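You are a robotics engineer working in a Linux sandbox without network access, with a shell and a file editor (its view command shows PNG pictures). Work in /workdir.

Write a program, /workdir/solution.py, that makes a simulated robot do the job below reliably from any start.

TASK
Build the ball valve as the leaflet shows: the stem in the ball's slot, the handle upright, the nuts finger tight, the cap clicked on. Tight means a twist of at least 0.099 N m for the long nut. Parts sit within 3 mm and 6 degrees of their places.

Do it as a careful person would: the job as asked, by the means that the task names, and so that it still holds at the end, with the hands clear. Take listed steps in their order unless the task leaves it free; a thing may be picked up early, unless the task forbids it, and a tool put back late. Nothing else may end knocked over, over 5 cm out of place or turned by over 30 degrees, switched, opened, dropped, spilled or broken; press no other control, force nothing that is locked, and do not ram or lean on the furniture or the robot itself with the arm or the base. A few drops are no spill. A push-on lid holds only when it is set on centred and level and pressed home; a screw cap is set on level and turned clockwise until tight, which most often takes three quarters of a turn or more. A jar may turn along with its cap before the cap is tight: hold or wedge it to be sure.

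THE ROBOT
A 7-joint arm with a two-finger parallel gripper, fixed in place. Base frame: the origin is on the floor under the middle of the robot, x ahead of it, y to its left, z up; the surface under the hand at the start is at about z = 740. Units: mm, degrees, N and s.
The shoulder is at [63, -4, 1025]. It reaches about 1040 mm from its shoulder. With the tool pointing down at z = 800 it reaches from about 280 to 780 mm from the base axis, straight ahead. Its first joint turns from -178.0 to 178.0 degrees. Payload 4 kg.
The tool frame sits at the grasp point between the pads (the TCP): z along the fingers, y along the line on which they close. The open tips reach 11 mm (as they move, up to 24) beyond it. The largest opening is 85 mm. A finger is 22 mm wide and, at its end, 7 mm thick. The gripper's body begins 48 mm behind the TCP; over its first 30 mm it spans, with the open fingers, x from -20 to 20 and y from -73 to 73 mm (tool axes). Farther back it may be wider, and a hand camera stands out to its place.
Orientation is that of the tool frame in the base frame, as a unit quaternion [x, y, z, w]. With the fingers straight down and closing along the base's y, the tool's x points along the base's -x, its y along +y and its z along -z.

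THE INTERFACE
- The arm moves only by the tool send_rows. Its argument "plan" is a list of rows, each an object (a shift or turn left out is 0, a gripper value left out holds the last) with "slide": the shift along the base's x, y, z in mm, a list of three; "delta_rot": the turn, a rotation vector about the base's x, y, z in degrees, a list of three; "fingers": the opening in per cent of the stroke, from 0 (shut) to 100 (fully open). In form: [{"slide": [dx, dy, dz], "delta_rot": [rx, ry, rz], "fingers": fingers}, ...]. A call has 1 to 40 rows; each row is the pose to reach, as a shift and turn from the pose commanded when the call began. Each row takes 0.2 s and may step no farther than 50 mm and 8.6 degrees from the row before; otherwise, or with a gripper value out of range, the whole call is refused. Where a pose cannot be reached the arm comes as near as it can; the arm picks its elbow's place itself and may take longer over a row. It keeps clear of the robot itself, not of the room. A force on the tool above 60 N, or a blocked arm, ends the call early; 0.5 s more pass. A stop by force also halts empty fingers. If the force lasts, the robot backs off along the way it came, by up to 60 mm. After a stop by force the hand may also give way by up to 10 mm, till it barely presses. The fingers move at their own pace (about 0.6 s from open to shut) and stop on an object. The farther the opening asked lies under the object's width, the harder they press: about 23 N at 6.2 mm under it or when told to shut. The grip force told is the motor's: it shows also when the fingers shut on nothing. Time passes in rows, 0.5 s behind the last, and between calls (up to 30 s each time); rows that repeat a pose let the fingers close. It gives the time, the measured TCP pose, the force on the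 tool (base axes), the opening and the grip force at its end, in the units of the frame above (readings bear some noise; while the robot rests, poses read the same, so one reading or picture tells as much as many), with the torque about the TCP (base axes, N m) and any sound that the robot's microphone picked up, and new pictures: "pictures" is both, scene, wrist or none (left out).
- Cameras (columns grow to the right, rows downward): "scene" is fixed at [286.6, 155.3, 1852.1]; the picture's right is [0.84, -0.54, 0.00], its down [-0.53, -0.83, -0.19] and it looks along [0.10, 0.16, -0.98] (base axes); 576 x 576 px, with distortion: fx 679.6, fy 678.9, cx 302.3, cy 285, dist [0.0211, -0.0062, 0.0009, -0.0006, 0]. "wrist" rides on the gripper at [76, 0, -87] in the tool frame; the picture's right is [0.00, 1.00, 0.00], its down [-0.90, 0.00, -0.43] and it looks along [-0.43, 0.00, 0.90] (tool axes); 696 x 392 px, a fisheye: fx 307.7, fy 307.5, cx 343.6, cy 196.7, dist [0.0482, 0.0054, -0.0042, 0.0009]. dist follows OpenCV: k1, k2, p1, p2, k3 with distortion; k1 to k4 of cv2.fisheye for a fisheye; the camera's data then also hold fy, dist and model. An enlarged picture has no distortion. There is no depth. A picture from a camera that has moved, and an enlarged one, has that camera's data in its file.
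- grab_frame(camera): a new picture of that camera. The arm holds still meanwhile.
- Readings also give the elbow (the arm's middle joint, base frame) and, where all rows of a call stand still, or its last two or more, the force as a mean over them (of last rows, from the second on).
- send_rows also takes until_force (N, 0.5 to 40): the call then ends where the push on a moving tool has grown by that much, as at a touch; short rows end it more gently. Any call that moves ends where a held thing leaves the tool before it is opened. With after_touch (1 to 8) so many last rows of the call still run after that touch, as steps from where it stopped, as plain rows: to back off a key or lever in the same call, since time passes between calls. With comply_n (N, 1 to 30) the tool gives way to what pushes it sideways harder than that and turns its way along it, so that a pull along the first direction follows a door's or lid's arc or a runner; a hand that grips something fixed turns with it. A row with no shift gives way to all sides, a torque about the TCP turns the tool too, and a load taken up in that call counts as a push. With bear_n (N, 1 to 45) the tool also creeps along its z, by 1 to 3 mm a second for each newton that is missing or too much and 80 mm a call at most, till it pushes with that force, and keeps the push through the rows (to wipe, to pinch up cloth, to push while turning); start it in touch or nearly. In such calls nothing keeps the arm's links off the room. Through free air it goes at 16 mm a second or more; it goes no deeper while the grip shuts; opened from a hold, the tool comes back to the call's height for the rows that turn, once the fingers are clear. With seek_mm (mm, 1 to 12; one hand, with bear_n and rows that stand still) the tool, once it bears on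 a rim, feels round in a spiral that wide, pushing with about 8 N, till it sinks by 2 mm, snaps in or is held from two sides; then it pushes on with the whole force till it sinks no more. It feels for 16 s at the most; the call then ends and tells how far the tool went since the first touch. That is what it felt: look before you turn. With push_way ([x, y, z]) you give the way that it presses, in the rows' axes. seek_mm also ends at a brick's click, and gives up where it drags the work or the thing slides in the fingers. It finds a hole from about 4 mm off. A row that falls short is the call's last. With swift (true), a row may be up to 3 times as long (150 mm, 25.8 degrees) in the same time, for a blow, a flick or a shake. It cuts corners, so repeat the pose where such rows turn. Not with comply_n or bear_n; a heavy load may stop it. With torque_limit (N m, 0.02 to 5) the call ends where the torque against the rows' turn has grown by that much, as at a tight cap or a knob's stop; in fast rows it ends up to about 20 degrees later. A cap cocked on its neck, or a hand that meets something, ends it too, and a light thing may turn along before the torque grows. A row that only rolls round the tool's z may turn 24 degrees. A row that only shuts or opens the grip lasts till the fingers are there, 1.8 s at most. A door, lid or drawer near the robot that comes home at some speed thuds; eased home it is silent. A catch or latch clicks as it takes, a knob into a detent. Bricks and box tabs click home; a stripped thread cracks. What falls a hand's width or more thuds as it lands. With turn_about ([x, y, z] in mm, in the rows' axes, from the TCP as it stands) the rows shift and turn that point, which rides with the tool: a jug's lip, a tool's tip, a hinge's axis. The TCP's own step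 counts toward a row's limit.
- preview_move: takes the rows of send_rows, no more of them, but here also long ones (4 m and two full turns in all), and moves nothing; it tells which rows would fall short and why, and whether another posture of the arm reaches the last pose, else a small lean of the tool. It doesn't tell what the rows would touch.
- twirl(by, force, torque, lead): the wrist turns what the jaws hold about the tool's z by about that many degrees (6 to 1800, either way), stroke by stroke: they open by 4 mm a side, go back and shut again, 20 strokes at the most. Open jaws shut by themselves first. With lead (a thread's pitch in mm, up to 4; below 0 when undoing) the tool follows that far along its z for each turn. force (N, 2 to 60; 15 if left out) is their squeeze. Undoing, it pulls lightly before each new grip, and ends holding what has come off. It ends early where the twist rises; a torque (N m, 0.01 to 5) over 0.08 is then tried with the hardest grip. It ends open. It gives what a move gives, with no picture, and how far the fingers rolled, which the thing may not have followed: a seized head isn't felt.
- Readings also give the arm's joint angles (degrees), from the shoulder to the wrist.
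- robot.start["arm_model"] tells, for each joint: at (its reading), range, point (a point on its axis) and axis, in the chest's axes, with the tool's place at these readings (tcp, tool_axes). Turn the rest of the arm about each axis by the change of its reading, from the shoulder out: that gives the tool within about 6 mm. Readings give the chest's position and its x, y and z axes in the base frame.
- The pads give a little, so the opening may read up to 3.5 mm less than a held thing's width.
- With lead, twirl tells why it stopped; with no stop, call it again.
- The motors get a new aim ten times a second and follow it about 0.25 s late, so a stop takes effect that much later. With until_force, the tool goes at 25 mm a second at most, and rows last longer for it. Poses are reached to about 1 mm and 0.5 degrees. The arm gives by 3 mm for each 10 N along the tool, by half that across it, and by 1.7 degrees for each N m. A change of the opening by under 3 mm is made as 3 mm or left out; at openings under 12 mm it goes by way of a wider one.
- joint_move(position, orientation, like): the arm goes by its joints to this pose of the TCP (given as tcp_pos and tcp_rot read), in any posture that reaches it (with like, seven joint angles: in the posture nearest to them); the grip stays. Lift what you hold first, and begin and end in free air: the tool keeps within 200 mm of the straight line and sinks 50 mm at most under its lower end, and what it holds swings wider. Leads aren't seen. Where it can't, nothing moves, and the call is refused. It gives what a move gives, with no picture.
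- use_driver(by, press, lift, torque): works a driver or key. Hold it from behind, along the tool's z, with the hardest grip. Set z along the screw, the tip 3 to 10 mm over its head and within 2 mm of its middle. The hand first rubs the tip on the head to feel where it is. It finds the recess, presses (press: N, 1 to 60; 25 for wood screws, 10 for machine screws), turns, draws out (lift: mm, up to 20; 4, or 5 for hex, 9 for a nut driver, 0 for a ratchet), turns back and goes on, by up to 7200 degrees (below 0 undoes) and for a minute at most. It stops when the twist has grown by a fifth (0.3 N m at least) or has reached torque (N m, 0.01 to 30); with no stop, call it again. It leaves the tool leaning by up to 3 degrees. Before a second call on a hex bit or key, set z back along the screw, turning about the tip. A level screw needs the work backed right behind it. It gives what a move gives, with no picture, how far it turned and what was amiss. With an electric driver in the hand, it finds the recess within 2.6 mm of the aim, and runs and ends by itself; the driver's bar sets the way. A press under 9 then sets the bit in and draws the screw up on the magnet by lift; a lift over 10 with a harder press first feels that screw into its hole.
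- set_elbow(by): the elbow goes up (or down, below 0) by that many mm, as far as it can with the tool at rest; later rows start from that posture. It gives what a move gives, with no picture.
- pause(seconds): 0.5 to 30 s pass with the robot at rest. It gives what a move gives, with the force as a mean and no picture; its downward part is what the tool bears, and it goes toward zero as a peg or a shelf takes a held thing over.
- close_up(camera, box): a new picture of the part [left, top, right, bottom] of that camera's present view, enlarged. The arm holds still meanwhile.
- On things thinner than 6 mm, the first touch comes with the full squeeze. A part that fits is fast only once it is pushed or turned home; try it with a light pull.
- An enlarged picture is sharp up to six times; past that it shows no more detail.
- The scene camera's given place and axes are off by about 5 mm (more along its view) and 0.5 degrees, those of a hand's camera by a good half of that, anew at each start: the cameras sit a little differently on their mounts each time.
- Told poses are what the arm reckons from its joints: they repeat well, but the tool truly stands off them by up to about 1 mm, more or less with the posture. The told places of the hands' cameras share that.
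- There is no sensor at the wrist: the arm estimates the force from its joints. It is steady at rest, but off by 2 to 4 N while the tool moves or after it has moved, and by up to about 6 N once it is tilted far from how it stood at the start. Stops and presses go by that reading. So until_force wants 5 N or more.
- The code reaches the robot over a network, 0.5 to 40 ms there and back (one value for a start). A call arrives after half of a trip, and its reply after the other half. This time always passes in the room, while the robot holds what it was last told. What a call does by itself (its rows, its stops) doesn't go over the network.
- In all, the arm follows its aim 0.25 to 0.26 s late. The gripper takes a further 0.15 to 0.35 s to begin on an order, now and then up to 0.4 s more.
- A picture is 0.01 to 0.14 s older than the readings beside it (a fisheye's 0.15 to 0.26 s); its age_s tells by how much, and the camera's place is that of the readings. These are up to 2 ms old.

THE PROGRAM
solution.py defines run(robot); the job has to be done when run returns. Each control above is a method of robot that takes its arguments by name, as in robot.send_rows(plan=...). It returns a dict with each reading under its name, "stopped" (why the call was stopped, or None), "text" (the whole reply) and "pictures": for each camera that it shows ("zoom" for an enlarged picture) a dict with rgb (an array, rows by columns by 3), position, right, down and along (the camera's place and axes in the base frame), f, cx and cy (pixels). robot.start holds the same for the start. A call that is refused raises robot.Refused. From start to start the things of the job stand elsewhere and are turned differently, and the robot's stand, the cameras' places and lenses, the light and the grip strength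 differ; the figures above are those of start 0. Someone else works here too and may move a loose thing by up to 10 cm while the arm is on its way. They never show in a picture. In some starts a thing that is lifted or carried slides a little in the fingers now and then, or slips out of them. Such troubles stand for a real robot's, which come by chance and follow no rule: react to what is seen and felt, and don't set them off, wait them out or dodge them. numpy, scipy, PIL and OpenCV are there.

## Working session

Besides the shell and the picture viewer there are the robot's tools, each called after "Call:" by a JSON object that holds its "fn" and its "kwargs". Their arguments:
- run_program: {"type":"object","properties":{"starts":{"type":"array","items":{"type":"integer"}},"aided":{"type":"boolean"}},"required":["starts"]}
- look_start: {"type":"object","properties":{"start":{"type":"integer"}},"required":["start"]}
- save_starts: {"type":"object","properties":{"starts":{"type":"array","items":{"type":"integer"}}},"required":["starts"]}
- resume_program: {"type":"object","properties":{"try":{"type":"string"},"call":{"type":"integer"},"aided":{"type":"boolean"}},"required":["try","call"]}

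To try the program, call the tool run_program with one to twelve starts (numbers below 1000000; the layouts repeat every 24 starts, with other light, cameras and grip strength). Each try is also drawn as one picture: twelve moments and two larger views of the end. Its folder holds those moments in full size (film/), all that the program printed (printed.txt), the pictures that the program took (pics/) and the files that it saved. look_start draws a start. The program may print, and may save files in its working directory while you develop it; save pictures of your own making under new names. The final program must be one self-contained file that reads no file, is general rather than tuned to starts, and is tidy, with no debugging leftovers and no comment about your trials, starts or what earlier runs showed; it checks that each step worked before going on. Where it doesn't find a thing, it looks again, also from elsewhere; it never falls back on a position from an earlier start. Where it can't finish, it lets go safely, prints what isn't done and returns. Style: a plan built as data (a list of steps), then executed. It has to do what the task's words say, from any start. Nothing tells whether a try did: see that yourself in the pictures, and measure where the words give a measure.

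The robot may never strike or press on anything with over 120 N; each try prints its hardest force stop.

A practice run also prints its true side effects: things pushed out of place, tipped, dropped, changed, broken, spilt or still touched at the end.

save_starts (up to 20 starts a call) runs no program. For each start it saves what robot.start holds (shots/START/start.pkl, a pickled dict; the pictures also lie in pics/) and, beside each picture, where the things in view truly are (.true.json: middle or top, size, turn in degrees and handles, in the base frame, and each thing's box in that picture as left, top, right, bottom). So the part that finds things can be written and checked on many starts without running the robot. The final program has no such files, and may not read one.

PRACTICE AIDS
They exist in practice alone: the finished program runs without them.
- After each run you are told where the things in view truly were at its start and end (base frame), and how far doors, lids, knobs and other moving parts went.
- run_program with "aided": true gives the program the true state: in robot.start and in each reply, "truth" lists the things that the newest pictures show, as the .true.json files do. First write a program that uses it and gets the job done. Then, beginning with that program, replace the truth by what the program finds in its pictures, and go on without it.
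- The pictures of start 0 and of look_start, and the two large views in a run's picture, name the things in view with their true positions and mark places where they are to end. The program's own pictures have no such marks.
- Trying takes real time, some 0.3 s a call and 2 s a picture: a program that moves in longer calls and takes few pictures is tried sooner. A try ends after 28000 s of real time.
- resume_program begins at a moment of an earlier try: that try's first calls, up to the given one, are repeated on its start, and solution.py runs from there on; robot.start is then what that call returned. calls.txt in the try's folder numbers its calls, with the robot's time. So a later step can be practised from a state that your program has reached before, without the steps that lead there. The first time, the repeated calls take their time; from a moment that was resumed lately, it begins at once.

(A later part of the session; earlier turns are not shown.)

```bash
cd /workdir; cat dev/src/h_job.py; cat dev/dbg.py; cat dev/mk.sh
```

```text
# ---------------------------------------------------------------- the job

PITCH = 1.25


class Place(NamedTuple):
    """Where a part goes, and how."""
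    kind: str
    goal: np.ndarray                # its pose in the fixture's frame
    stops: tuple                    # how far before the goal it is lined up with the thing named by `onto`
    short: float                    # how far before the goal it may be let go
    way: np.ndarray = DOWNWARD      # the way in
    onto: str = 'fixture'
    past: float = 2.5               # how far beyond the goal it is aimed
    lean: float = 12                # how far the hand may lean
    sink: float = None              # the fingertips' depth, if not the usual
    press: tuple = None             # the opening with which the fingers push on it afterwards, and how far its face is from its middle
    tight: bool = False             # it always needs that push
    rim: float = 0                  # the width of the rim on which it has to be centred
    fast: bool = False              # it cannot simply be pulled off again
    sure: float = 0.4               # the merit with which it has to be seen there

    def askew(self, T):
        """How far a part at T is from being the right side up."""
        return angle_between(KINDS[self.kind].upward(T, self.goal), UP)

    def suits(self, T):
        """Whether a part at T, in the fixture's frame, sits right."""
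        if KINDS[self.kind].fold > 4:
            return norm((T - self.goal)[:3, 3]) < 2.3 and angle_between(T[:3, 2], self.goal[:3, 2]) < 5
        return alike(T, self.goal, 2.3, 5)


class Job(Handler):
    def find(self, place):
        """The handiest of the loose parts that suit the place, measured."""
        kind, measured = KINDS[place.kind], []

        def awkward(thing):
            turned = place.askew(thing.pose) // 60
            doubt = 0.25 if turned > 1 and thing not in measured else 1
            flat = kind.thin and thing.place[2] < TABLE + 10
            return turned * doubt + flat / 2 + self.bench.trouble(thing.place) / 3 + norm(thing.place - self.arm.shoulder) / 2000

        for fresh in (False, True):
            if fresh:
                self.survey()
            while things := [thing for thing in self.bench.loose if thing.kind is kind]:
                thing = min(things, key=awkward)
                if thing in measured:
                    return thing
                if self.locate(thing):
                    measured.append(thing)
        raise Setback(f'no {kind.name} was found')

    def fetch(self, place):
        """Take a part so that it can go to its place; it is set down and taken anew if need be. Returns its pose there."""
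        for moves in range(4):
            thing = self.find(place)
            plan = self.plan_fit(thing, place) if thing.kind.model is not BALL or self.find_slot(thing) else None
            if plan:
                return self.take(thing, *plan)
            plan = (moves and place.askew(thing.pose) > 45 and self.plan_aside(thing, place, True)) or self.plan_aside(thing, place)
            if not plan:
                self.shove(thing)
                raise Setback(f'the {thing.kind.name} cannot be gripped where it lies')
            self.put_down(self.take(thing, *plan))
        raise Setback(f'the {place.kind} cannot be gripped as it has to be')

    def press(self, place, force):
        """Push a part home: down with the fingertips, at four points, or backward with the fingers' sides."""
        arm, fixture, (opening, face) = self.arm, self.bench.fixture, place.press
        way, point = fixture[:3, :3] @ place.way, place.goal[:3, 3] - place.way * face
        upright = place.way is DOWNWARD
        for yaws in ((90, 270), (0, 180)) if upright else ((90,),):
            tips = point if upright else point - [0, 11, 6]
            T = min((fixture @ hand(yaw, 0, tips + UP * fingertip(opening)) for yaw in yaws), key=arm.effort)
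            before = shift(*-way * (place.short + 8)) @ T
            self.travel(before, opening)
            arm.go(shift(*way * 3) @ T, step=2, until_force=6)
            arm.push(way, force)
            arm.go(before, step=10)

    def inspect(self, place):
        """Look at a place, from several sides if need be. Returns the part that is seen at or near it, or None."""
        kind, fixture = KINDS[place.kind], self.bench.fixture
        goal, upright, ahead = fixture @ place.goal, place.way is DOWNWARD, heading(fixture[:3, 1])
        starts = [shift(*fixture[:3, :3] @ place.way * -back) @ goal @ turn(z=yaw) for back in (0, 3, 6, 9)
                  for yaw in range(0, 60 if kind.fold == 6 else 1, 15)]
        spread = (0.05, 0.05, 3, 2, 2, 1) if upright else (0.5, 3, 0.4, 2.5, 2, 1)
        screens = [shape for shape in self.bench.screens() if shape[0] is not kind.model or not alike(shape[1], goal, 1, 1)]
        above = [(42, ahead if kind.model is BALL else None), (30, ahead + 35), (30, ahead - 35)]
        for slant, facing in above if upright else [(35, ahead + 90), (35, ahead - 90), (10, None)]:
            thing = Thing(kind, goal)
            view = self.peek(thing.place, kind.model.radius + 20, slant, facing, thing)
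            thing.pose, agree = max((fit(kind.model, T, [view], spread, (2, 1, 0.5), screens, fixture) for T in starts), key=lambda f: f[1])
            if kind.model is BALL:
                thing.pose, contrast = slot_in(view, thing.pose)
                agree *= contrast > 0.4
            if agree * np.sqrt(1 if kind.paint == 'steel' else view.coat(kind, thing.pose, screens)[1]) > place.sure:
                return thing
        return None

    def screw(self, torque):
        """Turn the nut between the fingers until it takes this twist."""
        for _ in range(4):
            self.arm.twirl(1800, torque, PITCH)
            if 'twist' in (self.arm.state['stopped'] or ''):
                return
        raise Setback('the nut does not get tight')

    def centre(self, place):
        """Close the fingers round a ring and the rim that it lies on, from two sides."""
        arm, width = self.arm, place.rim
        for yaws in ((90, 270), (0, 180)):
            T = min((self.bench.fixture @ hand(yaw, 0, place.goal[:3, 3] + UP * (fingertip(width) - 5)) for yaw in yaws), key=arm.effort)
            self.travel(shift(z=20) @ T, width + 14)
            arm.go(T, step=4, until_force=8)
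            arm.grip(width - 2)
            arm.grip(width + 14)
            arm.move(UP * 20, step=10)

    def fit_in(self, place):
        """Fetch a part and leave it at its place."""
        goal = self.fetch(place)
        self.insert(place, goal)
        if place.kind == 'nut':
            self.screw(0.04)
        self.lost = self.let_go()

    def settle(self, place, thing):
        """Help a part on that has stopped short of its place."""
        if place.kind == 'nut':
            self.tighten(place, 0.06, thing.pose)
        if place.rim:
            self.centre(place)
        if place.press:
            self.press(place, 48 if place.way is DOWNWARD else 25)

    def take_off(self, place, thing):
        """Take a part off the valve, and set it aside."""
        self.bench.measure(thing, [self.peek(thing.place, thing.kind.model.radius + 16, slant, but=thing) for slant in (0, 38)])
        plan = self.plan_fit(thing, place) or self.plan_aside(thing, place)
        if plan:
            self.bench.loose.append(thing)
            self.pick(thing, plan[0], self.bench.fixture[:3, :3] @ place.way * -place.stops[0])
            self.lost = None

    def landed(self, place):
        """The part that last left the fingers, if it has come down at or near the place."""
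        near = self.lost and norm((self.lost.place - apply(self.bench.fixture, place.goal[:3, 3]))[:2]) < 60
        thing = self.inspect(place) if near else None
        if thing:
            self.bench.loose = [other for other in self.bench.loose if other is not self.lost]
        return thing

    def confirm(self, place):
        """See that a part sits right, and help it on if it does not."""
        bench, goal = self.bench, self.bench.fixture @ place.goal
        for tries in (2, 1, 0):
            thing = self.inspect(place)
            if not thing:
                self.drop_at(KINDS[place.kind], goal)
                raise Setback(f'the {place.kind} is not at its place')
            if place.suits(inv(bench.fixture) @ thing.pose):
                break
            if not tries:
                if not place.fast:
                    self.take_off(place, thing)
                raise Setback(f'the {place.kind} does not sit right')
            self.settle(place, thing)
        self.lost = None
        bench.built.append(Thing(KINDS[place.kind], goal))
        self.missing[place.kind] -= 1

    def build(self, place):
        if not self.landed(place):
            self.fit_in(place)
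        if place.rim:
            self.centre(place)
        if place.tight:
            self.press(place, 30)
        self.confirm(place)

    def click(self, cock):
        """With the stem right in, the handle stops the cap just before it can catch. So the cap is cocked until it jams on
        the pin, draws the stem out a little, and is pushed home under a load from the side, which keeps the stem out."""
        arm, (side, way) = self.arm, self.bench.fixture[:3, :2].T
        arm.push(way, 9)
        home, pin = arm.aim, apply(arm.aim @ self.held.pose, [0, 0, -4])

        def cocked(share, out):
            clear = 8.5 * np.sin(np.radians(abs(cock) * share))
            return shift(*pin - way * (out + clear)) @ turn(z=cock * share) @ shift(*-pin) @ home

        if 'snap' in arm.heard:
            return
        course = [(0.25, 0), (0.5, 0), (0.75, 0), (1, 0), (1, 0), (1, 1.7), (1, 3.3), (1, 3.3), (0.66, 3.3), (0.33, 3.3), (0, 3.5)]
        arm.follow([cocked(*stage) for stage in course for _ in range(2)])
        arm.bear(side, 24, 30)
        if (arm.pose - home)[:3, 3] @ side > 12:
            arm.move(way * -14, step=5)
            raise Setback('the cap has come off the pin')
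        for _ in range(14):
            if arm.follow([shift(*way * 1.3) @ arm.aim] * 2) or 'snap' in arm.heard or arm.force @ way < -15:
                break
        arm.go(shift(*way * ((arm.pose - home)[:3, 3] @ way)) @ home, step=8)
        self.check_hold()

    def click_on(self, place):
        """Fetch the cap, and keep hold of it until it is heard to catch."""
        arm = self.arm
        if 'snap' not in arm.heard:
            if thing := self.landed(place):
                self.take_off(place, thing)
                raise Setback('the cap only hangs on the pin')
            self.insert(place, self.fetch(place))
            for cock in (15, -15, 18, -18, 20, -20):
                if 'snap' not in arm.heard:
                    self.click(cock)
            arm.push(self.bench.fixture[:3, 1], 12)
            self.lost = self.let_go()
            if 'snap' not in arm.heard:
                raise Setback('the cap did not click')
        self.confirm(place)

    def straighten(self, place):
        """Close the fingers on the handle's upper wing, and see that it stands upright."""
        arm, width = self.arm, KINDS[place.kind].holds[0].width
        T = self.bench.fixture @ hand(90, 0, place.goal[:3, 3] + [0, -4, 14 + fingertip(width)])
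        self.travel(shift(z=30) @ T, width + 18)
        if arm.touch(T, 8, 5) < 4:
            arm.pinch(width, True)
            arm.grip(width + 18)
        arm.move(UP * 30, step=15)
        thing = self.inspect(place)
        if not (thing and place.suits(inv(self.bench.fixture) @ thing.pose)):
            raise Setback(f'the {place.kind} is not upright')

    def tighten(self, place, torque, nut=None):
        arm, (hold, *_) = self.arm, KINDS['nut'].holds
        goal = self.bench.fixture @ place.goal
        point = goal[:3, 3] + UP * (0 if nut is None else (nut - goal)[2, 3])
        T = min((pinching(point, heading(goal[:3, 0]) + yaw, 0, hold.sink, hold.width) for yaw in range(45, 360, 90)), key=arm.effort)
        self.travel(shift(z=16) @ T, 23)
        if arm.touch(T, 8, 4) > 3:
            raise Setback('the fingers do not go over the nut')
        self.screw(torque)
        arm.move(UP * 30, step=15)

    def withdraw(self):
        self.travel(self.arm.within(self.bench.fixture @ hand(90, 0, (0, -120, 330))), STROKE)

    def recover(self):
        """After a setback: put down whatever is held, as level as it can be."""
        if self.held:
            kind, carry = self.held.kind, self.held.pose
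            tops = [(carry @ S)[:3, :3] @ rest[2, :3] for rest in kind.rests for S in kind.twins]
            level = min((tilt_for(up) for up in tops if abs(up[1]) < 0.2), key=abs, default=0)
            grip, spots = self.grip._replace(carry=carry), self.bench.free_spots(self.arm.pose[:3, 3], self.arm.shoulder)
            pose = next((Q for fall in (0, 2, 4, 7, 11, 16, 25) for tilt in (np.clip(level, -50, 50), 0)
                         for Q in self.spare_poses(self.held, grip, tilt, ROOMS[1], spots, fall)), None)
            if pose is None:
                raise Setback(f'there is no place to put the {kind.name} down')
            self.put_down(pose)


NUTS = [Place('nut', shift(x, y, 110.7), (17,), 13.5, lean=2, past=-6, fast=True) for x, y in STUDS]
CROSSWISE = [NUTS[k] for k in (0, 3, 1, 2)]
WING = Place('handle', shift(0, -60.4, 62.1) @ FRONTWARD, (22, 11), 2, BACKWARD, 'stem', lean=56, press=(12, 4.1), sure=0.33)
PLAN = [
    ('find the fixture and the parts', Job.set_up),
    ('lower seal', Job.build, Place('seal', shift(z=39.2), (85, 14), 10.5, lean=2, press=(52, 1.35), tight=True)),
    ('lower seat, cup up', Job.build, Place('seat', shift(z=45.3), (80, 10), 2.5, press=(30, 5.45), sure=0.52)),
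    ('ball, slot to the front', Job.build, Place('ball', shift(z=62.8), (75, 14), 2, sure=0.25)),
    ('centre body', Job.build, Place('body', shift(z=62.8), (80, 40), 2.5, press=(52, 21.8), sure=0.35)),
    ('stem', Job.build, Place('stem', shift(0, -45.2, 62.8) @ FRONTWARD, (36,), 2.2, BACKWARD, 'body', 0.3, 56, press=(0, 28.1), sure=0.35)),
    ('upper seat, cup down', Job.build, Place('seat', shift(z=80) @ UPTURNED, (50, 15), 6, sink=-1, press=(26, 5.45), sure=0.45)),
    ('upper seal', Job.build, Place('seal', shift(z=86), (40, 8), 5.5, lean=2, rim=59.6)),
    ('upper end', Job.build, Place('end', shift(z=96.3), (45, 28), 5.5, press=(52, 0.4), tight=True)),
    *[(f'washer {k + 1}', Job.build, Place('washer', shift(x, y, 97.7), (22,), 8)) for k, (x, y) in enumerate(STUDS)],
    *[(f'nut {k + 1}', Job.build, nut) for k, nut in enumerate(CROSSWISE)],
    *[(f'nut {k + 1} to {torque} N m', Job.tighten, nut, torque) for torque in (0.12, 0.16) for k, nut in enumerate(CROSSWISE)],
    ('gland ring', Job.build, Place('ring', shift(0, -51.1, 62.4) @ FRONTWARD, (33, 21), 2, BACKWARD, 'stem', lean=56, press=(14, 5.07))),
    ('handle', Job.build, WING),
    ('cap, clicked on', Job.click_on, Place('cap', shift(0, -71.9, 61.8) @ FRONTWARD, (13,), 2.5, BACKWARD, 'stem', lean=56,
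                                            press=(0, 7.45), fast=True, sure=0.35)),
    ('handle upright', Job.straighten, WING),
    ('take the hand away', Job.withdraw),
]
ATTEMPTS = 20


def attempt(job, title, action, *details):
    """Do one step, starting afresh after each setback. Returns whether it is done."""
    for _ in range(ATTEMPTS):
        try:
            job.recover()
            action(job, *details)
            return True
        except (Setback, job.robot.Refused) as setback:
            print(f'{title}: {setback}')
    return False


def execute(job, plan):
    for done, step in enumerate(plan):
        if not attempt(job, *step):
            if job.bench:
                attempt(job, *plan[-1])
            print('Not done:', '; '.join(title for title, *_ in plan[done:]))
            return
    print('The valve is built.')


def run(robot):
    job = Job(robot)
    job.missing = Counter(details[0].kind for _, action, *details in PLAN if action in (Job.build, Job.click_on))
    execute(job, PLAN)


# ======================= dev only
import pickle,os,time,sys,json
np.set_printoptions(precision=2,suppress=True,linewidth=200,legacy='1.25')
class Spy:
    def __init__(s,robot,n=0): s._r=robot;s.n=n;s.start=robot.start;s.Refused=robot.Refused;s.t=robot.start['t'];s.truth=None
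    def __getattr__(s,k):
        f=getattr(s._r,k)
        def g(**a):
            s.n+=1;r=f(**a);s.t=r.get('t',s.t)
            if 'truth' in r and r['truth']: s.truth=r['truth']
            if k not in('close_up','grab_frame','preview_move'):
                x=tail(r)
                if x and not (a.get('until_force') and 'changed by as much' in x and 'heard' not in x): log('   !',k,x[:260],'J',np.round(r['joint angles']).astype(int).tolist() if 'reach' in x else '')
            return r
        return g
def tail(st):
    known=('t:','tcp_','wrist_f','torque:','opening','grip_f','joint','elbow','chest','mean force','stops so far')
    return ' / '.join(l for l in st['text'].split('\n') if l and not l.startswith(known))
JOB=None;LOG=open('log.txt','w');NP=[0]
def log(*a):
    print(f'[{JOB.robot.n} {JOB.robot.t:.0f}s]' if JOB else '',*a,file=LOG,flush=True)
def rel(T):
    if JOB.bench is None: return T[:3,3]
    T=inv(JOB.bench.fixture)@T;return np.r_[T[:3,3],rotvec(T)].round(1)
def dif(T,U): 
    R=JOB.bench.fixture[:3,:3].T if JOB.bench else np.eye(3)
    return np.r_[R@(T-U)[:3,3],R@rotvec(T@inv(U))].round(1)
NAMES={id(k.model):n for n,k in KINDS.items()};NAMES[id(FIXTURE)]='fixture'
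TN={'body seal':'seal','ball seat':'seat','slotted ball':'ball','centre body':'body','upper valve end':'end','valve stem':'stem','gland ring':'ring','wing handle':'handle','stud washer':'washer','long nut':'nut','stem cap':'cap'}
_fit=fit;FITS=[]
def fit(model,T,views,spread,reaches=(1.6,.9,.5),screens=(),axes=np.eye(4)):
    r=_fit(model,T,views,spread,reaches,screens,axes);FITS.append((model,T,views,r,list(screens)));return r
def snap(name,view,items,screens=()):
    im=np.clip(view.rgb,0,255).astype(np.uint8).copy()
    for m,T in items:
        for u,w in view.trace(m,T,[*[s for s in screens if s[0] is not m or not alike(s[1],T,5,400)],*[i for i in items if i[0] is not m],*view.hand])[1][::2]: cv2.circle(im,(int(u),int(w)),1,(255,0,0),-1)
    cv2.putText(im,f'{NP[0]} {name}',(5,30),0,1.1,(255,255,0),2);cv2.imwrite(f's{NP[0]:03d}.jpg',im[...,::-1]);NP[0]+=1;return f's{NP[0]-1:03d}'
_look=Arm.look;VIEWS=[]
def look(s,point,half):
    v=_look(s,point,half);VIEWS.append(v);del VIEWS[:-8];return v
Arm.look=look
def true(name,T):
    c=[t for t in JOB.robot.truth or [] if TN.get(t['name'])==name]
    if not c: return ''
    t=min(c,key=lambda t:norm(t['centre']-T[:3,3]));return f"true-est {(t['centre']-T[:3,3])@JOB.bench.fixture[:3,:3]} tilt {t['tilt']} yaw {wrap(t['yaw']-heading(JOB.bench.fixture[:3,0])):.0f}"
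def keep(name,**d):
    def pv(v): return (dict(v.data,rgb=cv2.imencode('.jpg',v.data['rgb'],[1,95])[1]),v.hand[0][1] if v.hand else None,JOB.arm.opening)
    if 'views' in d: d['views']=[pv(v) for v in d['views']]
    pickle.dump(dict(d,state=state()),open(f'k{NP[0]:03d}_{name}.pkl','wb'))
def after(cls,name):
    def deco(f):
        o=getattr(cls,name)
        def g(s,*a,**k):
            FITS.clear();t=time.process_time();pre=[x.pose.copy() for x in a if isinstance(x,Thing)]
            try: r=o(s,*a,**k)
            except Setback as e:
                if name in('line_up','pick'):
                    log(name,'SETBACK',e,[round(x[3][1],2) for x in FITS],snap(name+' FAIL',VIEWS[-1],[(FITS[0][0],FITS[0][3][0])]) if FITS else '')
                raise
            f(s,r,pre,time.process_time()-t,*a,**k);return r
        setattr(cls,name,g)
    return deco
@after(Scout,'survey')
def _(s,r,pre,t): log('survey',f'{t:.0f}cpu',' '.join(f"{x.kind.name}{rel(x.pose)[:2].round().astype(int).tolist()}" for x in s.bench.loose),'leaflet',rel(s.bench.leaflet))
@after(Bench,'spot')
def _(s,r,pre,t,kind,areas,*a,**k): log(' spot',kind.name,[round(m,2) for m,_ in r[:6]],f'{t:.0f}cpu',snap('spot '+kind.name,areas[0][0],[(kind.model,T) for m,T in r[:1]]) if len(areas)==1 else '')
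@after(Bench,'measure')
def _(s,r,pre,t,thing,views):
    keep('measure',views=views,kind=thing.kind.name,pre=pre[0],pose=thing.pose,truth=JOB.robot.truth)
    log(' measure',thing.kind.name,round(r,2),rel(thing.pose),'fits',[round(x[3][1],2) for x in FITS],true(thing.kind.name,thing.pose),f'{t:.0f}cpu',snap('measure',views[1],[thing.shape],s.screens(thing)))
_cal=calibrate
def calibrate(v,F):
    r=_cal(v,F);log('calibrate',r[0][:3,3],rotvec(r[0]),r[1][:3,3],rotvec(r[1]),round(r[2],2));return r
_slot=slot_in
def slot_in(view,T):
    r=_slot(view,T);log(' slot',round(r[1],2),rel(r[0]),'seen from',round(wrap(heading(T[:3,3]-view.eye)-heading(r[0][:3,1]))),true('ball',r[0]),snap('slot',view,[(BALL,r[0])]));return r
def gs(p):
    if not p: return None
    g,Q=p;f=lambda T:f'yaw {wrap(hand_yaw(T)-heading(JOB.bench.fixture[:3,1])):.0f} tilt {np.degrees(np.arctan2(-T[2,0],-T[2,2])):.0f} roll {JOB.arm.roll(T):.0f}'
    return f'w{g.hold.width} s{g.hold.sink} o{g.opening} pick {f(g.pose)} -> {rel(Q)[:3]} {f(Q@inv(g.carry))}'
@after(Handler,'plan_fit')
def _(s,r,pre,t,*a): log(' plan_fit',gs(r),f'{t:.0f}cpu')
@after(Handler,'plan_aside')
def _(s,r,pre,t,*a): log(' plan_aside',gs(r),f'{t:.0f}cpu')
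@after(Handler,'plan_shove')
def _(s,r,pre,t,*a): log(' plan_shove',r and (rel(r[0]),r[1]@s.bench.fixture[:3,:3]),f'{t:.0f}cpu')
@after(Handler,'pick')
def _(s,r,pre,t,thing,grip,*a): log(' pick',f'g{s.arm.state["grip_force"]}',round(FITS[0][3][1],2),'moved',dif(thing.pose,pre[0]),'op',s.arm.opening,'carry',(s.held.pose-grip.carry)[:3,3],snap('pick',VIEWS[-1],[thing.shape]))
@after(Handler,'line_up')
def _(s,r,pre,t,place,goal):
    keep('line_up',views=VIEWS[-1:],start=FITS[0][1],goal=goal,truth=JOB.robot.truth,tool=s.arm.pose)
    A=inv(s.arm.pose);d=lambda x:np.r_[(A@x[3][0]-A@x[1])[:3,3],A[:3,:3]@rotvec(x[3][0]@inv(x[1]))].round(1)
    log(' line_up firm',round(FITS[0][3][1],2),d(FITS[0]),'slid',round(FITS[1][3][1],2),d(FITS[1]),'onto',round(FITS[-1][3][1],2),dif(r,goal)[[0,1,2,5]],'op',s.arm.opening,
        snap('line_up',VIEWS[-1],[(s.held.kind.model,s.arm.pose@s.held.pose),(FITS[-1][0],FITS[-1][3][0])],s.bench.screens()))
@after(Job,'inspect')
def _(s,r,pre,t,place):
    goal=s.bench.fixture@place.goal;T=r.pose if r else goal;keep('inspect',views=VIEWS[-1:],goal=goal,kind=place.kind,truth=JOB.robot.truth)
    by={}
    for x in FITS: by[id(x[2][0])]=max(by.get(id(x[2][0]),0),round(x[3][1],2))
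    log(' inspect',place.kind,r and place.suits(inv(s.bench.fixture)@T),list(by.values()),'coat',np.round(VIEWS[-1].coat(KINDS[place.kind],T,s.bench.screens()),2),dif(T,goal),true(place.kind,goal),snap('inspect',VIEWS[-1],[(KINDS[place.kind].model,T)],s.bench.screens()))
_follow=Arm.follow
def follow(s,poses,opening=None,**o):
    r=_follow(s,poses,opening,**o)
    if len(poses)==2 and poses[0] is poses[1] and JOB.held and abs(s.force@JOB.bench.fixture[:3,0])>6: log('    ',rel(s.pose@JOB.held.pose)[:3],(s.force@JOB.bench.fixture[:3,:3]).round(1),s.opening)
    if o and JOB.bench and (r or JOB.held): log('  guarded','STOP' if r else 'end','off',dif(s.pose,poses[-1])[:3],'F',s.force@JOB.bench.fixture[:3,:3],*(('part',rel(s.pose@JOB.held.pose)[:3]) if JOB.held else ()))
    return r
Arm.follow=follow
_move=Arm.move;_push=Arm.bear
def push(s,way,force,*a):
    tr=[];p=s.pose
    def mv(*a,**k): r=_move(s,*a,**k);tr.append((round(float((s.pose-p)[:3,3]@way),1),round(float(-s.force@way))));return r
    s.move=mv;r=_push(s,way,force,*a);del s.move;log('  push from',rel(p)[:3],tr);return r
Arm.bear=push
@after(Job,"click")
def _(s,r,pre,t,cock): log(" click",cock,s.arm.heard,rel(s.arm.pose@s.held.pose)[:3],s.arm.force@s.bench.fixture[:3,:3],s.arm.opening)
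_tw=Arm.twirl
def twirl(s,*a): r=_tw(s,*a);log('  twirl',rel(s.pose)[:3],'op',s.opening);return r
Arm.twirl=twirl
def state():
    j=JOB;b=j.bench;th=lambda l:[(t.kind.name,t.pose) for t in l]
    return dict(mount=j.arm.mount,n=j.robot.n,missing=j.missing,surveys=j.surveys,bench=b and (b.fixture,b.leaflet,th(b.loose),th(b.built)),held=j.held and (j.held.kind.name,j.held.pose))
def restore(j,S):
    j.arm.mount=S['mount'];j.missing=S['missing'];j.surveys=S['surveys']
    if S['bench']:
        F,L,lo,bu=S['bench'];b=j.bench=Bench(F);b.leaflet=L;b.loose=[Thing(KINDS[k],T) for k,T in lo];b.built=[Thing(KINDS[k],T) for k,T in bu]
def run(robot):
    global JOB
    cfg=CFG;n=int(os.getcwd().split('start')[-1]);first=0
    if robot.start['t']>0.1:
        d=glob.glob(f"/workdir/runs/{cfg['from']:03d}_start{n}")[0];first=cfg['step'];S=pickle.load(open(f'{d}/step{first:02d}.pkl','rb'))
        now=robot.start;spy=Spy(robot,S['n']);spy.start=pickle.load(open(d+'/start.pkl','rb'));JOB=job=Job(spy);job.arm.state=S['last'];job.arm.aim=S['aim'];restore(job,S)
    else:
        spy=Spy(robot);JOB=job=Job(spy);job.missing=Counter(d[0].kind for _,a,*d in PLAN if a in (Job.build,Job.click_on))
    pickle.dump(dict(spy.start),open('start.pkl','wb'))
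    def wrapped(k,title,action):
        seen=[]
        def g(job,*d):
            if not seen: pickle.dump(dict(state(),last={a:b for a,b in job.arm.state.items() if a!='pictures'},aim=job.arm.aim),open(f'step{k:02d}.pkl','wb'))
            seen.append(1);log(f'== {k} {title}' if len(seen)==1 else f'== retry {k} {title}')
            try:
                if cfg.get('neg') and len(seen)==1 and action is Job.build: log('NEG');job.inspect(d[0])
                return action(job,*d)
            except Setback as e:
                log('SETBACK',e)
                if len(seen)>=cfg.get('tries',8): log('GIVE UP');raise SystemExit
                raise
        return g
    t=time.time()
    if 'exp' in cfg: return EXP(job)
    try: execute(job,[(p[0],wrapped(k,*p[:2]),*p[2:]) for k,p in enumerate(PLAN)][first:cfg.get('stop',99)])
    except SystemExit: pass
    job.robot.grab_frame(camera='scene')
    for x in job.robot.truth or []:
        p=apply(inv(job.bench.fixture),x['centre'])
        if norm(p[:2])<90 and p[2]>30: log('  FINAL',x['name'],p.round(1),'yaw',round(wrap(x['yaw']-heading(job.bench.fixture[:3,0]))),'tilt',x['tilt'],x['foot_top_z'])
    log('END real',round(time.time()-t),'cpu',round(time.process_time()))
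import glob
#!/bin/bash
# mk.sh "dict(...)"  -> solution.py with the dev harness
cd /workdir/dev; cat src/*.py dbg.py > ../solution.py; echo "CFG=${1:-dict()}" >> ../solution.py; python3 -m py_compile ../solution.py
```

```bash
cd /workdir; cat lg.sh; ./lg.sh 039 74 "== 15 " 45 200 | head -60
```

```text
#!/bin/bash
# lg.sh run start from-regex nlines
awk "/$3/{f=1} f" /workdir/runs/$1_start$2/log.txt | sed -E 's/stops so far: [0-9]+, the hardest at [0-9]+ N( \/ )?//; s/ +/ /g; s/; the commanded pose is now the measured one//; s/[0-9]+cpu//' | grep -vE '! [a-z_]+ J $' | cut -c1-${5:-210} | head -${4:-25}
[742 1570s] == 15 nut 3
[746 1576s] spot nut [0.75]  s121
[749 1579s] measure nut 0.68 [408.1 -34.6 6.5 55.1 87.9 88. ] fits [0.77, 0.77, 0.32, 0.76, 0.77, 0.77, 0.77, 0.69] true-est [-437.57 64.22 103.55] tilt 0 yaw 119  s122
[749 1579s] plan_fit None 
[749 1579s] plan_fit None 
[749 1579s] plan_aside w15 s5.5 o25 pick yaw -165 tilt 40 roll 43 -> [ 375. -200. 12.] yaw -105 tilt -50 roll 141 
[749 1579s] plan_aside w15 s5.5 o25 pick yaw 116 tilt 0 roll -27 -> [ 425. -125. 6.5] yaw -165 tilt 0 roll 59 
[759 1595s] pick g37.8 0.75 moved [ 0.6 0. -0. 0. -0. 0. ] op 14.8 carry [-0.69 0. -0.16] s123
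[761 1600s] guarded end off [0.3 0.2 1.6] F [1.98 0.85 2.3 ] part [ 425.3 -124.7 6.6]
[766 1606s] spot nut [0.62]  s124
[769 1609s] measure nut 0.61 [ 424.8 -124.2 6.5 15.3 -119.4 -119.5] fits [0.74, 0.74, 0.74, 0.73, 0.74, 0.74, 0.74, 0.72] true-est [-454.22 153.83 103.55] tilt 0 yaw 119  s125
[769 1609s] plan_fit None 
[769 1609s] plan_aside w15 s5.5 o25 pick yaw -165 tilt 40 roll 43 -> [ 375. -200. 12.] yaw -105 tilt -50 roll 141 
[772 1613s] pick SETBACK the nut has been moved [0.8] s126
[772 1613s] SETBACK the nut has been moved
[772 1613s] == retry 15 nut 3
[775 1617s] spot nut [0.63]  s127
[778 1620s] measure nut 0.62 [ 424.8 -124.2 6.5 15.4 -119.3 -119.5] fits [0.73, 0.73, 0.73, 0.72, 0.73, 0.73, 0.72, 0.73] true-est [-454.2 153.86 103.55] tilt 0 yaw 119  s128
[778 1620s] plan_fit None 
[778 1620s] plan_fit w13 s-2 o23 pick yaw -135 tilt 0 roll 91 -> [ 29. 29. 110.7] yaw -150 tilt 0 roll 29 
[778 1620s] plan_aside w15 s5.5 o25 pick yaw -165 tilt 40 roll 43 -> [ 375. -200. 12.] yaw -105 tilt -50 roll 141 
[781 1624s] pick SETBACK the nut has been moved [0.81] s129
[781 1624s] SETBACK the nut has been moved
[781 1624s] == retry 15 nut 3
[784 1629s] spot nut [0.63]  s130
[787 1632s] measure nut 0.57 [ 424.7 -124.2 6.5 15.1 -119.5 -119.6] fits [0.68, 0.67, 0.67, 0.66, 0.67, 0.66, 0.67, 0.67] true-est [-454.17 153.89 103.55] tilt 0 yaw 119  s131
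[787 1632s] plan_fit None 
[787 1632s] plan_fit w13 s-2 o23 pick yaw -135 tilt 0 roll 91 -> [ 29. 29. 110.7] yaw -150 tilt 0 roll 29 
[787 1632s] plan_aside w15 s5.5 o25 pick yaw -166 tilt 40 roll 43 -> [ 375. -200. 12.] yaw -105 tilt -50 roll 141 
[790 1637s] pick SETBACK the nut has been moved [0.81] s132
[790 1637s] SETBACK the nut has been moved
[790 1637s] == retry 15 nut 3
[793 1641s] spot nut [0.62]  s133
[796 1644s] measure nut 0.61 [ 424.8 -124.2 6.5 15.3 -119.4 -119.5] fits [0.73, 0.73, 0.72, 0.72, 0.73, 0.73, 0.72, 0.71] true-est [-454.27 153.85 103.55] tilt 0 yaw 119  s134
[796 1644s] plan_fit None 
[796 1644s] plan_fit w13 s-2 o23 pick yaw -135 tilt 0 roll 91 -> [ 29. 29. 110.7] yaw -150 tilt 0 roll 29 
[796 1644s] plan_aside w15 s5.5 o25 pick yaw -165 tilt 40 roll 43 -> [ 375. -200. 12.] yaw -105 tilt -50 roll 141 
[799 1648s] pick SETBACK the nut has been moved [0.8] s135
[799 1648s] SETBACK the nut has been moved
[799 1648s] == retry 15 nut 3
[802 1652s] spot nut [0.63]  s136
[805 1656s] measure nut 0.63 [ 424.8 -124.3 6.5 15.4 -119.3 -119.5] fits [0.73, 0.73, 0.73, 0.72, 0.73, 0.73, 0.72, 0.73] true-est [-454.27 153.99 103.55] tilt 0 yaw 119  s137
[805 1656s] plan_fit None 
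[805 1656s] plan_fit w13 s-2 o23 pick yaw -135 tilt 0 roll 91 -> [ 29. 29. 110.7] yaw -150 tilt 0 roll 29 
[805 1656s] plan_aside w15 s5.5 o25 pick yaw -165 tilt 40 roll 43 -> [ 375. -200. 12.] yaw -105 tilt -50 roll 141 
```

```bash
cd /workdir; ./lg.sh 039 80 "== 4 " 40 200 | head -50; echo; ./lg.sh 039 83 "== 7 " 70 200 | head -80
```

```text
[191 298s] == 4 centre body
[194 305s] spot body [0.64]  s029
[197 311s] measure body 0.51 [-399.3 -68.3 21.8 -0. -0.1 109.3] fits [0.65, 0.65, 0.65, 0.54] true-est [4.68 1.5 0.57] tilt 0 yaw 109  s030
[197 311s] plan_fit w59.6 s2 o69.6 pick yaw 109 tilt 0 roll -121 -> [-0. 0. 62.8] yaw -0 tilt -0 roll 165 
[207 322s] pick g32.2 0.58 moved [ 0.1 0. 0. 0. -0. -0. ] op 58.7 carry [ 0.11 0. -0.2 ] s031
[208 324s] ! send_rows stopped in row 4: the held thing left the tool J 
[208 324s] SETBACK the body slipped out of the fingers
[208 324s] == retry 4 centre body
[211 329s] spot body []  s032
[214 333s] spot body [0.09, 0.08, 0.07]  s033
[235 358s] spot body [0.09, 0.05, 0.03]  
[235 358s] spot end [0.36, 0.07, 0.05, 0.03, 0.03, 0.02]  
[235 358s] spot seat [0.83, 0.09, 0.08, 0.07, 0.05, 0.04]  
[235 358s] spot seal [0.92, 0.02, 0.01, 0.01, 0.01, 0.01]  
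[235 358s] spot stem [0.55, 0.37, 0.24, 0.24, 0.23, 0.23]  
[235 358s] spot handle [0.33, 0.31, 0.01, 0.01, 0.0, 0.0]  
[235 358s] spot ring [0.73, 0.1, 0.02, 0.01, 0.01, 0.01]  
[235 358s] spot washer [0.86, 0.84, 0.84, 0.84, 0.32, 0.31]  
[235 358s] spot nut [0.81, 0.81, 0.69, 0.69, 0.5, 0.35]  
[235 358s] spot cap [0.49, 0.24, 0.24, 0.24, 0.23, 0.22]  
[235 358s] survey  end[-398, 78] seat[-274, -17] seal[-255, 59] stem[157, -105] handle[254, -100] ring[209, -100] washer[172, 28] washer[275, 40] washer[211, 68] washer[308, 69] nut[80, -188] nut[19, 
[235 358s] SETBACK no body was found
[235 358s] == retry 4 centre body
[257 415s] spot body [0.2, 0.1, 0.07, 0.05, 0.05, 0.04]  
[257 415s] spot end [0.11, 0.11, 0.11, 0.07, 0.06, 0.04]  
[257 415s] spot seat [0.74, 0.52, 0.24, 0.24, 0.06, 0.06]  
[257 415s] spot seal [0.93, 0.07, 0.02, 0.01, 0.01, 0.01]  
[257 415s] spot stem [0.59, 0.4, 0.31, 0.26, 0.25, 0.23]  
[257 415s] spot handle [0.34, 0.01, 0.01, 0.01, 0.0, 0.0]  
[257 415s] spot ring [0.66, 0.04, 0.02, 0.02, 0.01, 0.01]  
[257 415s] spot washer [0.83, 0.8, 0.8, 0.79, 0.33, 0.31]  
[257 415s] spot nut [0.77, 0.76, 0.72, 0.52, 0.42, 0.39]  
[257 415s] spot cap [0.25, 0.24, 0.22, 0.21, 0.21, 0.21]  
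[257 415s] survey  body[-400, 78] seat[-274, -17] seal[-254, 60] stem[157, -105] handle[259, -95] ring[209, -100] washer[275, 40] washer[172, 28] washer[311, 65] washer[209, 65] nut[248, -156] nut[19,
[260 451s] spot body [0.18, 0.06]  s034
[263 455s] spot body [0.19, 0.04]  s035
[263 455s] SETBACK no body was found
[263 455s] == retry 4 centre body
[284 480s] spot body [0.14, 0.11, 0.05]  
[284 480s] spot end [0.7, 0.11, 0.08, 0.06, 0.06, 0.05]  

[270 413s] == 7 upper seal
[273 416s] spot seal [0.86]  s043
[276 419s] measure seal 0.68 [ -78.4 -176.9 -0. -0.2 0.1 44.4] fits [0.71, 0.72, 0.71, 0.69] true-est [ 1.68 -2.28 -0.17] tilt 0 yaw 22  s044
[276 419s] plan_fit None 
[276 419s] plan_aside None 
[276 419s] plan_shove None 
[276 419s] SETBACK the seal cannot be gripped where it lies
[276 419s] == retry 7 upper seal
[279 426s] spot seal [0.86]  s045
[282 428s] measure seal 0.65 [ -78.5 -177.2 1.3 -0.2 0.1 44.4] fits [0.77, 0.77, 0.76, 0.65] true-est [ 1.76 -2.02 -1.52] tilt 0 yaw 22  s046
[282 428s] plan_fit w7 s1.35 o17 pick yaw 94 tilt 0 roll -102 -> [ 0. 0. 86.] yaw 90 tilt -0 roll -94 
[292 441s] pick g16.8 0.76 moved [ 0.8 0. -0. 0. -0. 0. ] op 6.7 carry [-0.41 0. -1.29] s047
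[293 443s] ! send_rows stopped in row 11: the held thing left the tool J 
[293 443s] SETBACK the seal slipped out of the fingers
[293 443s] == retry 7 upper seal
[304 462s] inspect seal None [0.35, 0.61, 0.71] coat [1. 0.] [ 0. 0. 0. -0. -0. 0.] true-est [ -0.23 -2.34 -48.68] tilt 0 yaw -7 s048
[307 465s] spot seal []  s049
[310 472s] spot seal [0.8]  s050
[314 477s] spot seal [0.85]  s051
[317 482s] measure seal 0.63 [-33.5 -96. 1.3 -0.2 0.1 44.6] fits [0.73, 0.73, 0.72, 0.63] true-est [ 3.52 8.77 15.21] tilt 145 yaw 154  s052
[317 482s] plan_fit w7 s1.35 o17 pick yaw 65 tilt 0 roll -126 -> [ 0. 0. 86.] yaw 80 tilt 0 roll -105 
[327 494s] pick g14.4 0.83 moved [ 0.4 0.2 -0. 0. 0. 0. ] op 6.3 carry [ 0.3 0. -1.1] s053
[328 496s] ! send_rows heard: thud / stopped in row 6: the held thing left the tool J 
[328 496s] SETBACK the seal slipped out of the fingers
[328 496s] == retry 7 upper seal
[329 497s] ! send_rows heard: thud J 
[339 514s] inspect seal None [0.4, 0.59, 0.66] coat [1. 0.] [ 0. 0. 0. -0. -0. 0.] true-est [ -0.23 -2.34 -48.68] tilt 0 yaw -7 s054
[342 517s] spot seal []  s055
[345 520s] spot seal []  s056
[366 548s] spot end [0.65, 0.05, 0.04]  
[366 548s] spot seal [0.01, 0.01, 0.01, 0.01, 0.01, 0.01]  
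[366 548s] spot handle [0.53, 0.01, 0.01, 0.01, 0.01, 0.01]  
[366 548s] spot ring [0.68, 0.02, 0.01, 0.01, 0.01, 0.01]  
[366 548s] spot washer [0.85, 0.83, 0.83, 0.81, 0.3, 0.28]  
[366 548s] spot nut [0.78, 0.67, 0.6, 0.52, 0.5, 0.35]  
[366 548s] spot cap [0.5, 0.25, 0.24, 0.23, 0.22, 0.21]  
[366 548s] survey  end[-261, -176] handle[262, -100] ring[209, -100] washer[297, 63] washer[174, 59] washer[240, 17] washer[212, 70] nut[-85, -90] nut[262, 130] nut[-84, 130] nut[240, -139] cap[310, -
[366 548s] SETBACK no seal was found
[366 548s] == retry 7 upper seal
[377 599s] inspect seal None [0.45, 0.51, 0.72] coat [1. 0.] [ 0. 0. 0. -0. -0. 0.] true-est [ -0.23 -2.34 -48.68] tilt 0 yaw -7 s057
[398 626s] spot end [0.66, 0.06, 0.05, 0.04, 0.03]  
[398 626s] spot seal [0.02, 0.01, 0.01, 0.01, 0.01, 0.01]  
[398 626s] spot handle [0.28, 0.01, 0.01, 0.01, 0.01, 0.0]  
[398 626s] spot ring [0.66, 0.02, 0.02, 0.01, 0.01, 0.01]  
[398 626s] spot washer [0.82, 0.81, 0.81, 0.77, 0.27, 0.27]  
[398 626s] spot nut [0.65, 0.61, 0.6, 0.58, 0.5, 0.38]  
[398 626s] spot cap [0.23, 0.21, 0.21, 0.2, 0.2, 0.2]  
[398 626s] survey  end[-260, -176] handle[263, -95] ring[210, -100] washer[241, 16] washer[176, 59] washer[297, 62] washer[212, 66] nut[242, -140] nut[-83, 130] nut[-83, -91] nut[264, 129] cap[123, -7
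[398 626s] SETBACK no seal was found
[398 626s] == retry 7 upper seal
[409 679s] inspect seal None [0.43, 0.62, 0.67] coat [1. 0.] [ 0. 0. 0. -0. -0. 0.] true-est [ -0.23 -2.34 -48.68] tilt 0 yaw -7 s058
[430 704s] spot end [0.61, 0.12, 0.05, 0.04]  
[430 704s] spot seal [0.01, 0.01, 0.01, 0.01, 0.01, 0.01]  
[430 704s] spot handle [0.57, 0.01, 0.01, 0.01, 0.01, 0.0]  
[430 704s] spot ring [0.77, 0.02, 0.02, 0.02, 0.01, 0.01]  
[430 704s] spot washer [0.84, 0.84, 0.83, 0.82, 0.3, 0.26]  
[430 704s] spot nut [0.76, 0.75, 0.63, 0.56, 0.5, 0.4]  
[430 704s] spot cap [0.47, 0.25, 0.22, 0.22, 0.21, 0.21]  
[430 704s] survey  end[-261, -176] handle[262, -101] ring[209, -100] washer[240, 17] washer[175, 59] washer[297, 62] washer[211, 69] nut[-84, 130] nut[264, 130] nut[-84, -91] nut[242, -139] cap[310, -
[430 704s] SETBACK no seal was found
[430 704s] == retry 7 upper seal
[441 755s] inspect seal None [0.51, 0.62, 0.65] coat [1. 0.] [ 0. 0. 0. -0. -0. 0.] true-est [ -0.23 -2.34 -48.68] tilt 0 yaw -7 s059
[462 782s] spot end [0.64, 0.05]  
[462 782s] spot seal [0.02, 0.02, 0.02, 0.01, 0.01, 0.01]  
[462 782s] spot handle [0.49, 0.24, 0.01, 0.01, 0.01, 0.01]  
[462 782s] spot ring [0.66, 0.02, 0.02, 0.02, 0.01, 0.01]  
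[462 782s] spot washer [0.8, 0.8, 0.8, 0.79, 0.32, 0.28]  
[462 782s] spot nut [0.67, 0.66, 0.61, 0.59, 0.56, 0.41]  
[462 782s] spot cap [0.29, 0.22, 0.22, 0.21, 0.21, 0.21]  
[462 782s] survey  end[-261, -176] handle[263, -102] ring[210, -100] washer[241, 18] washer[209, 66] washer[297, 62] washer[175, 59] nut[264, 129] nut[-83, 130] nut[-85, -90] nut[241, -140] cap[186, -
```

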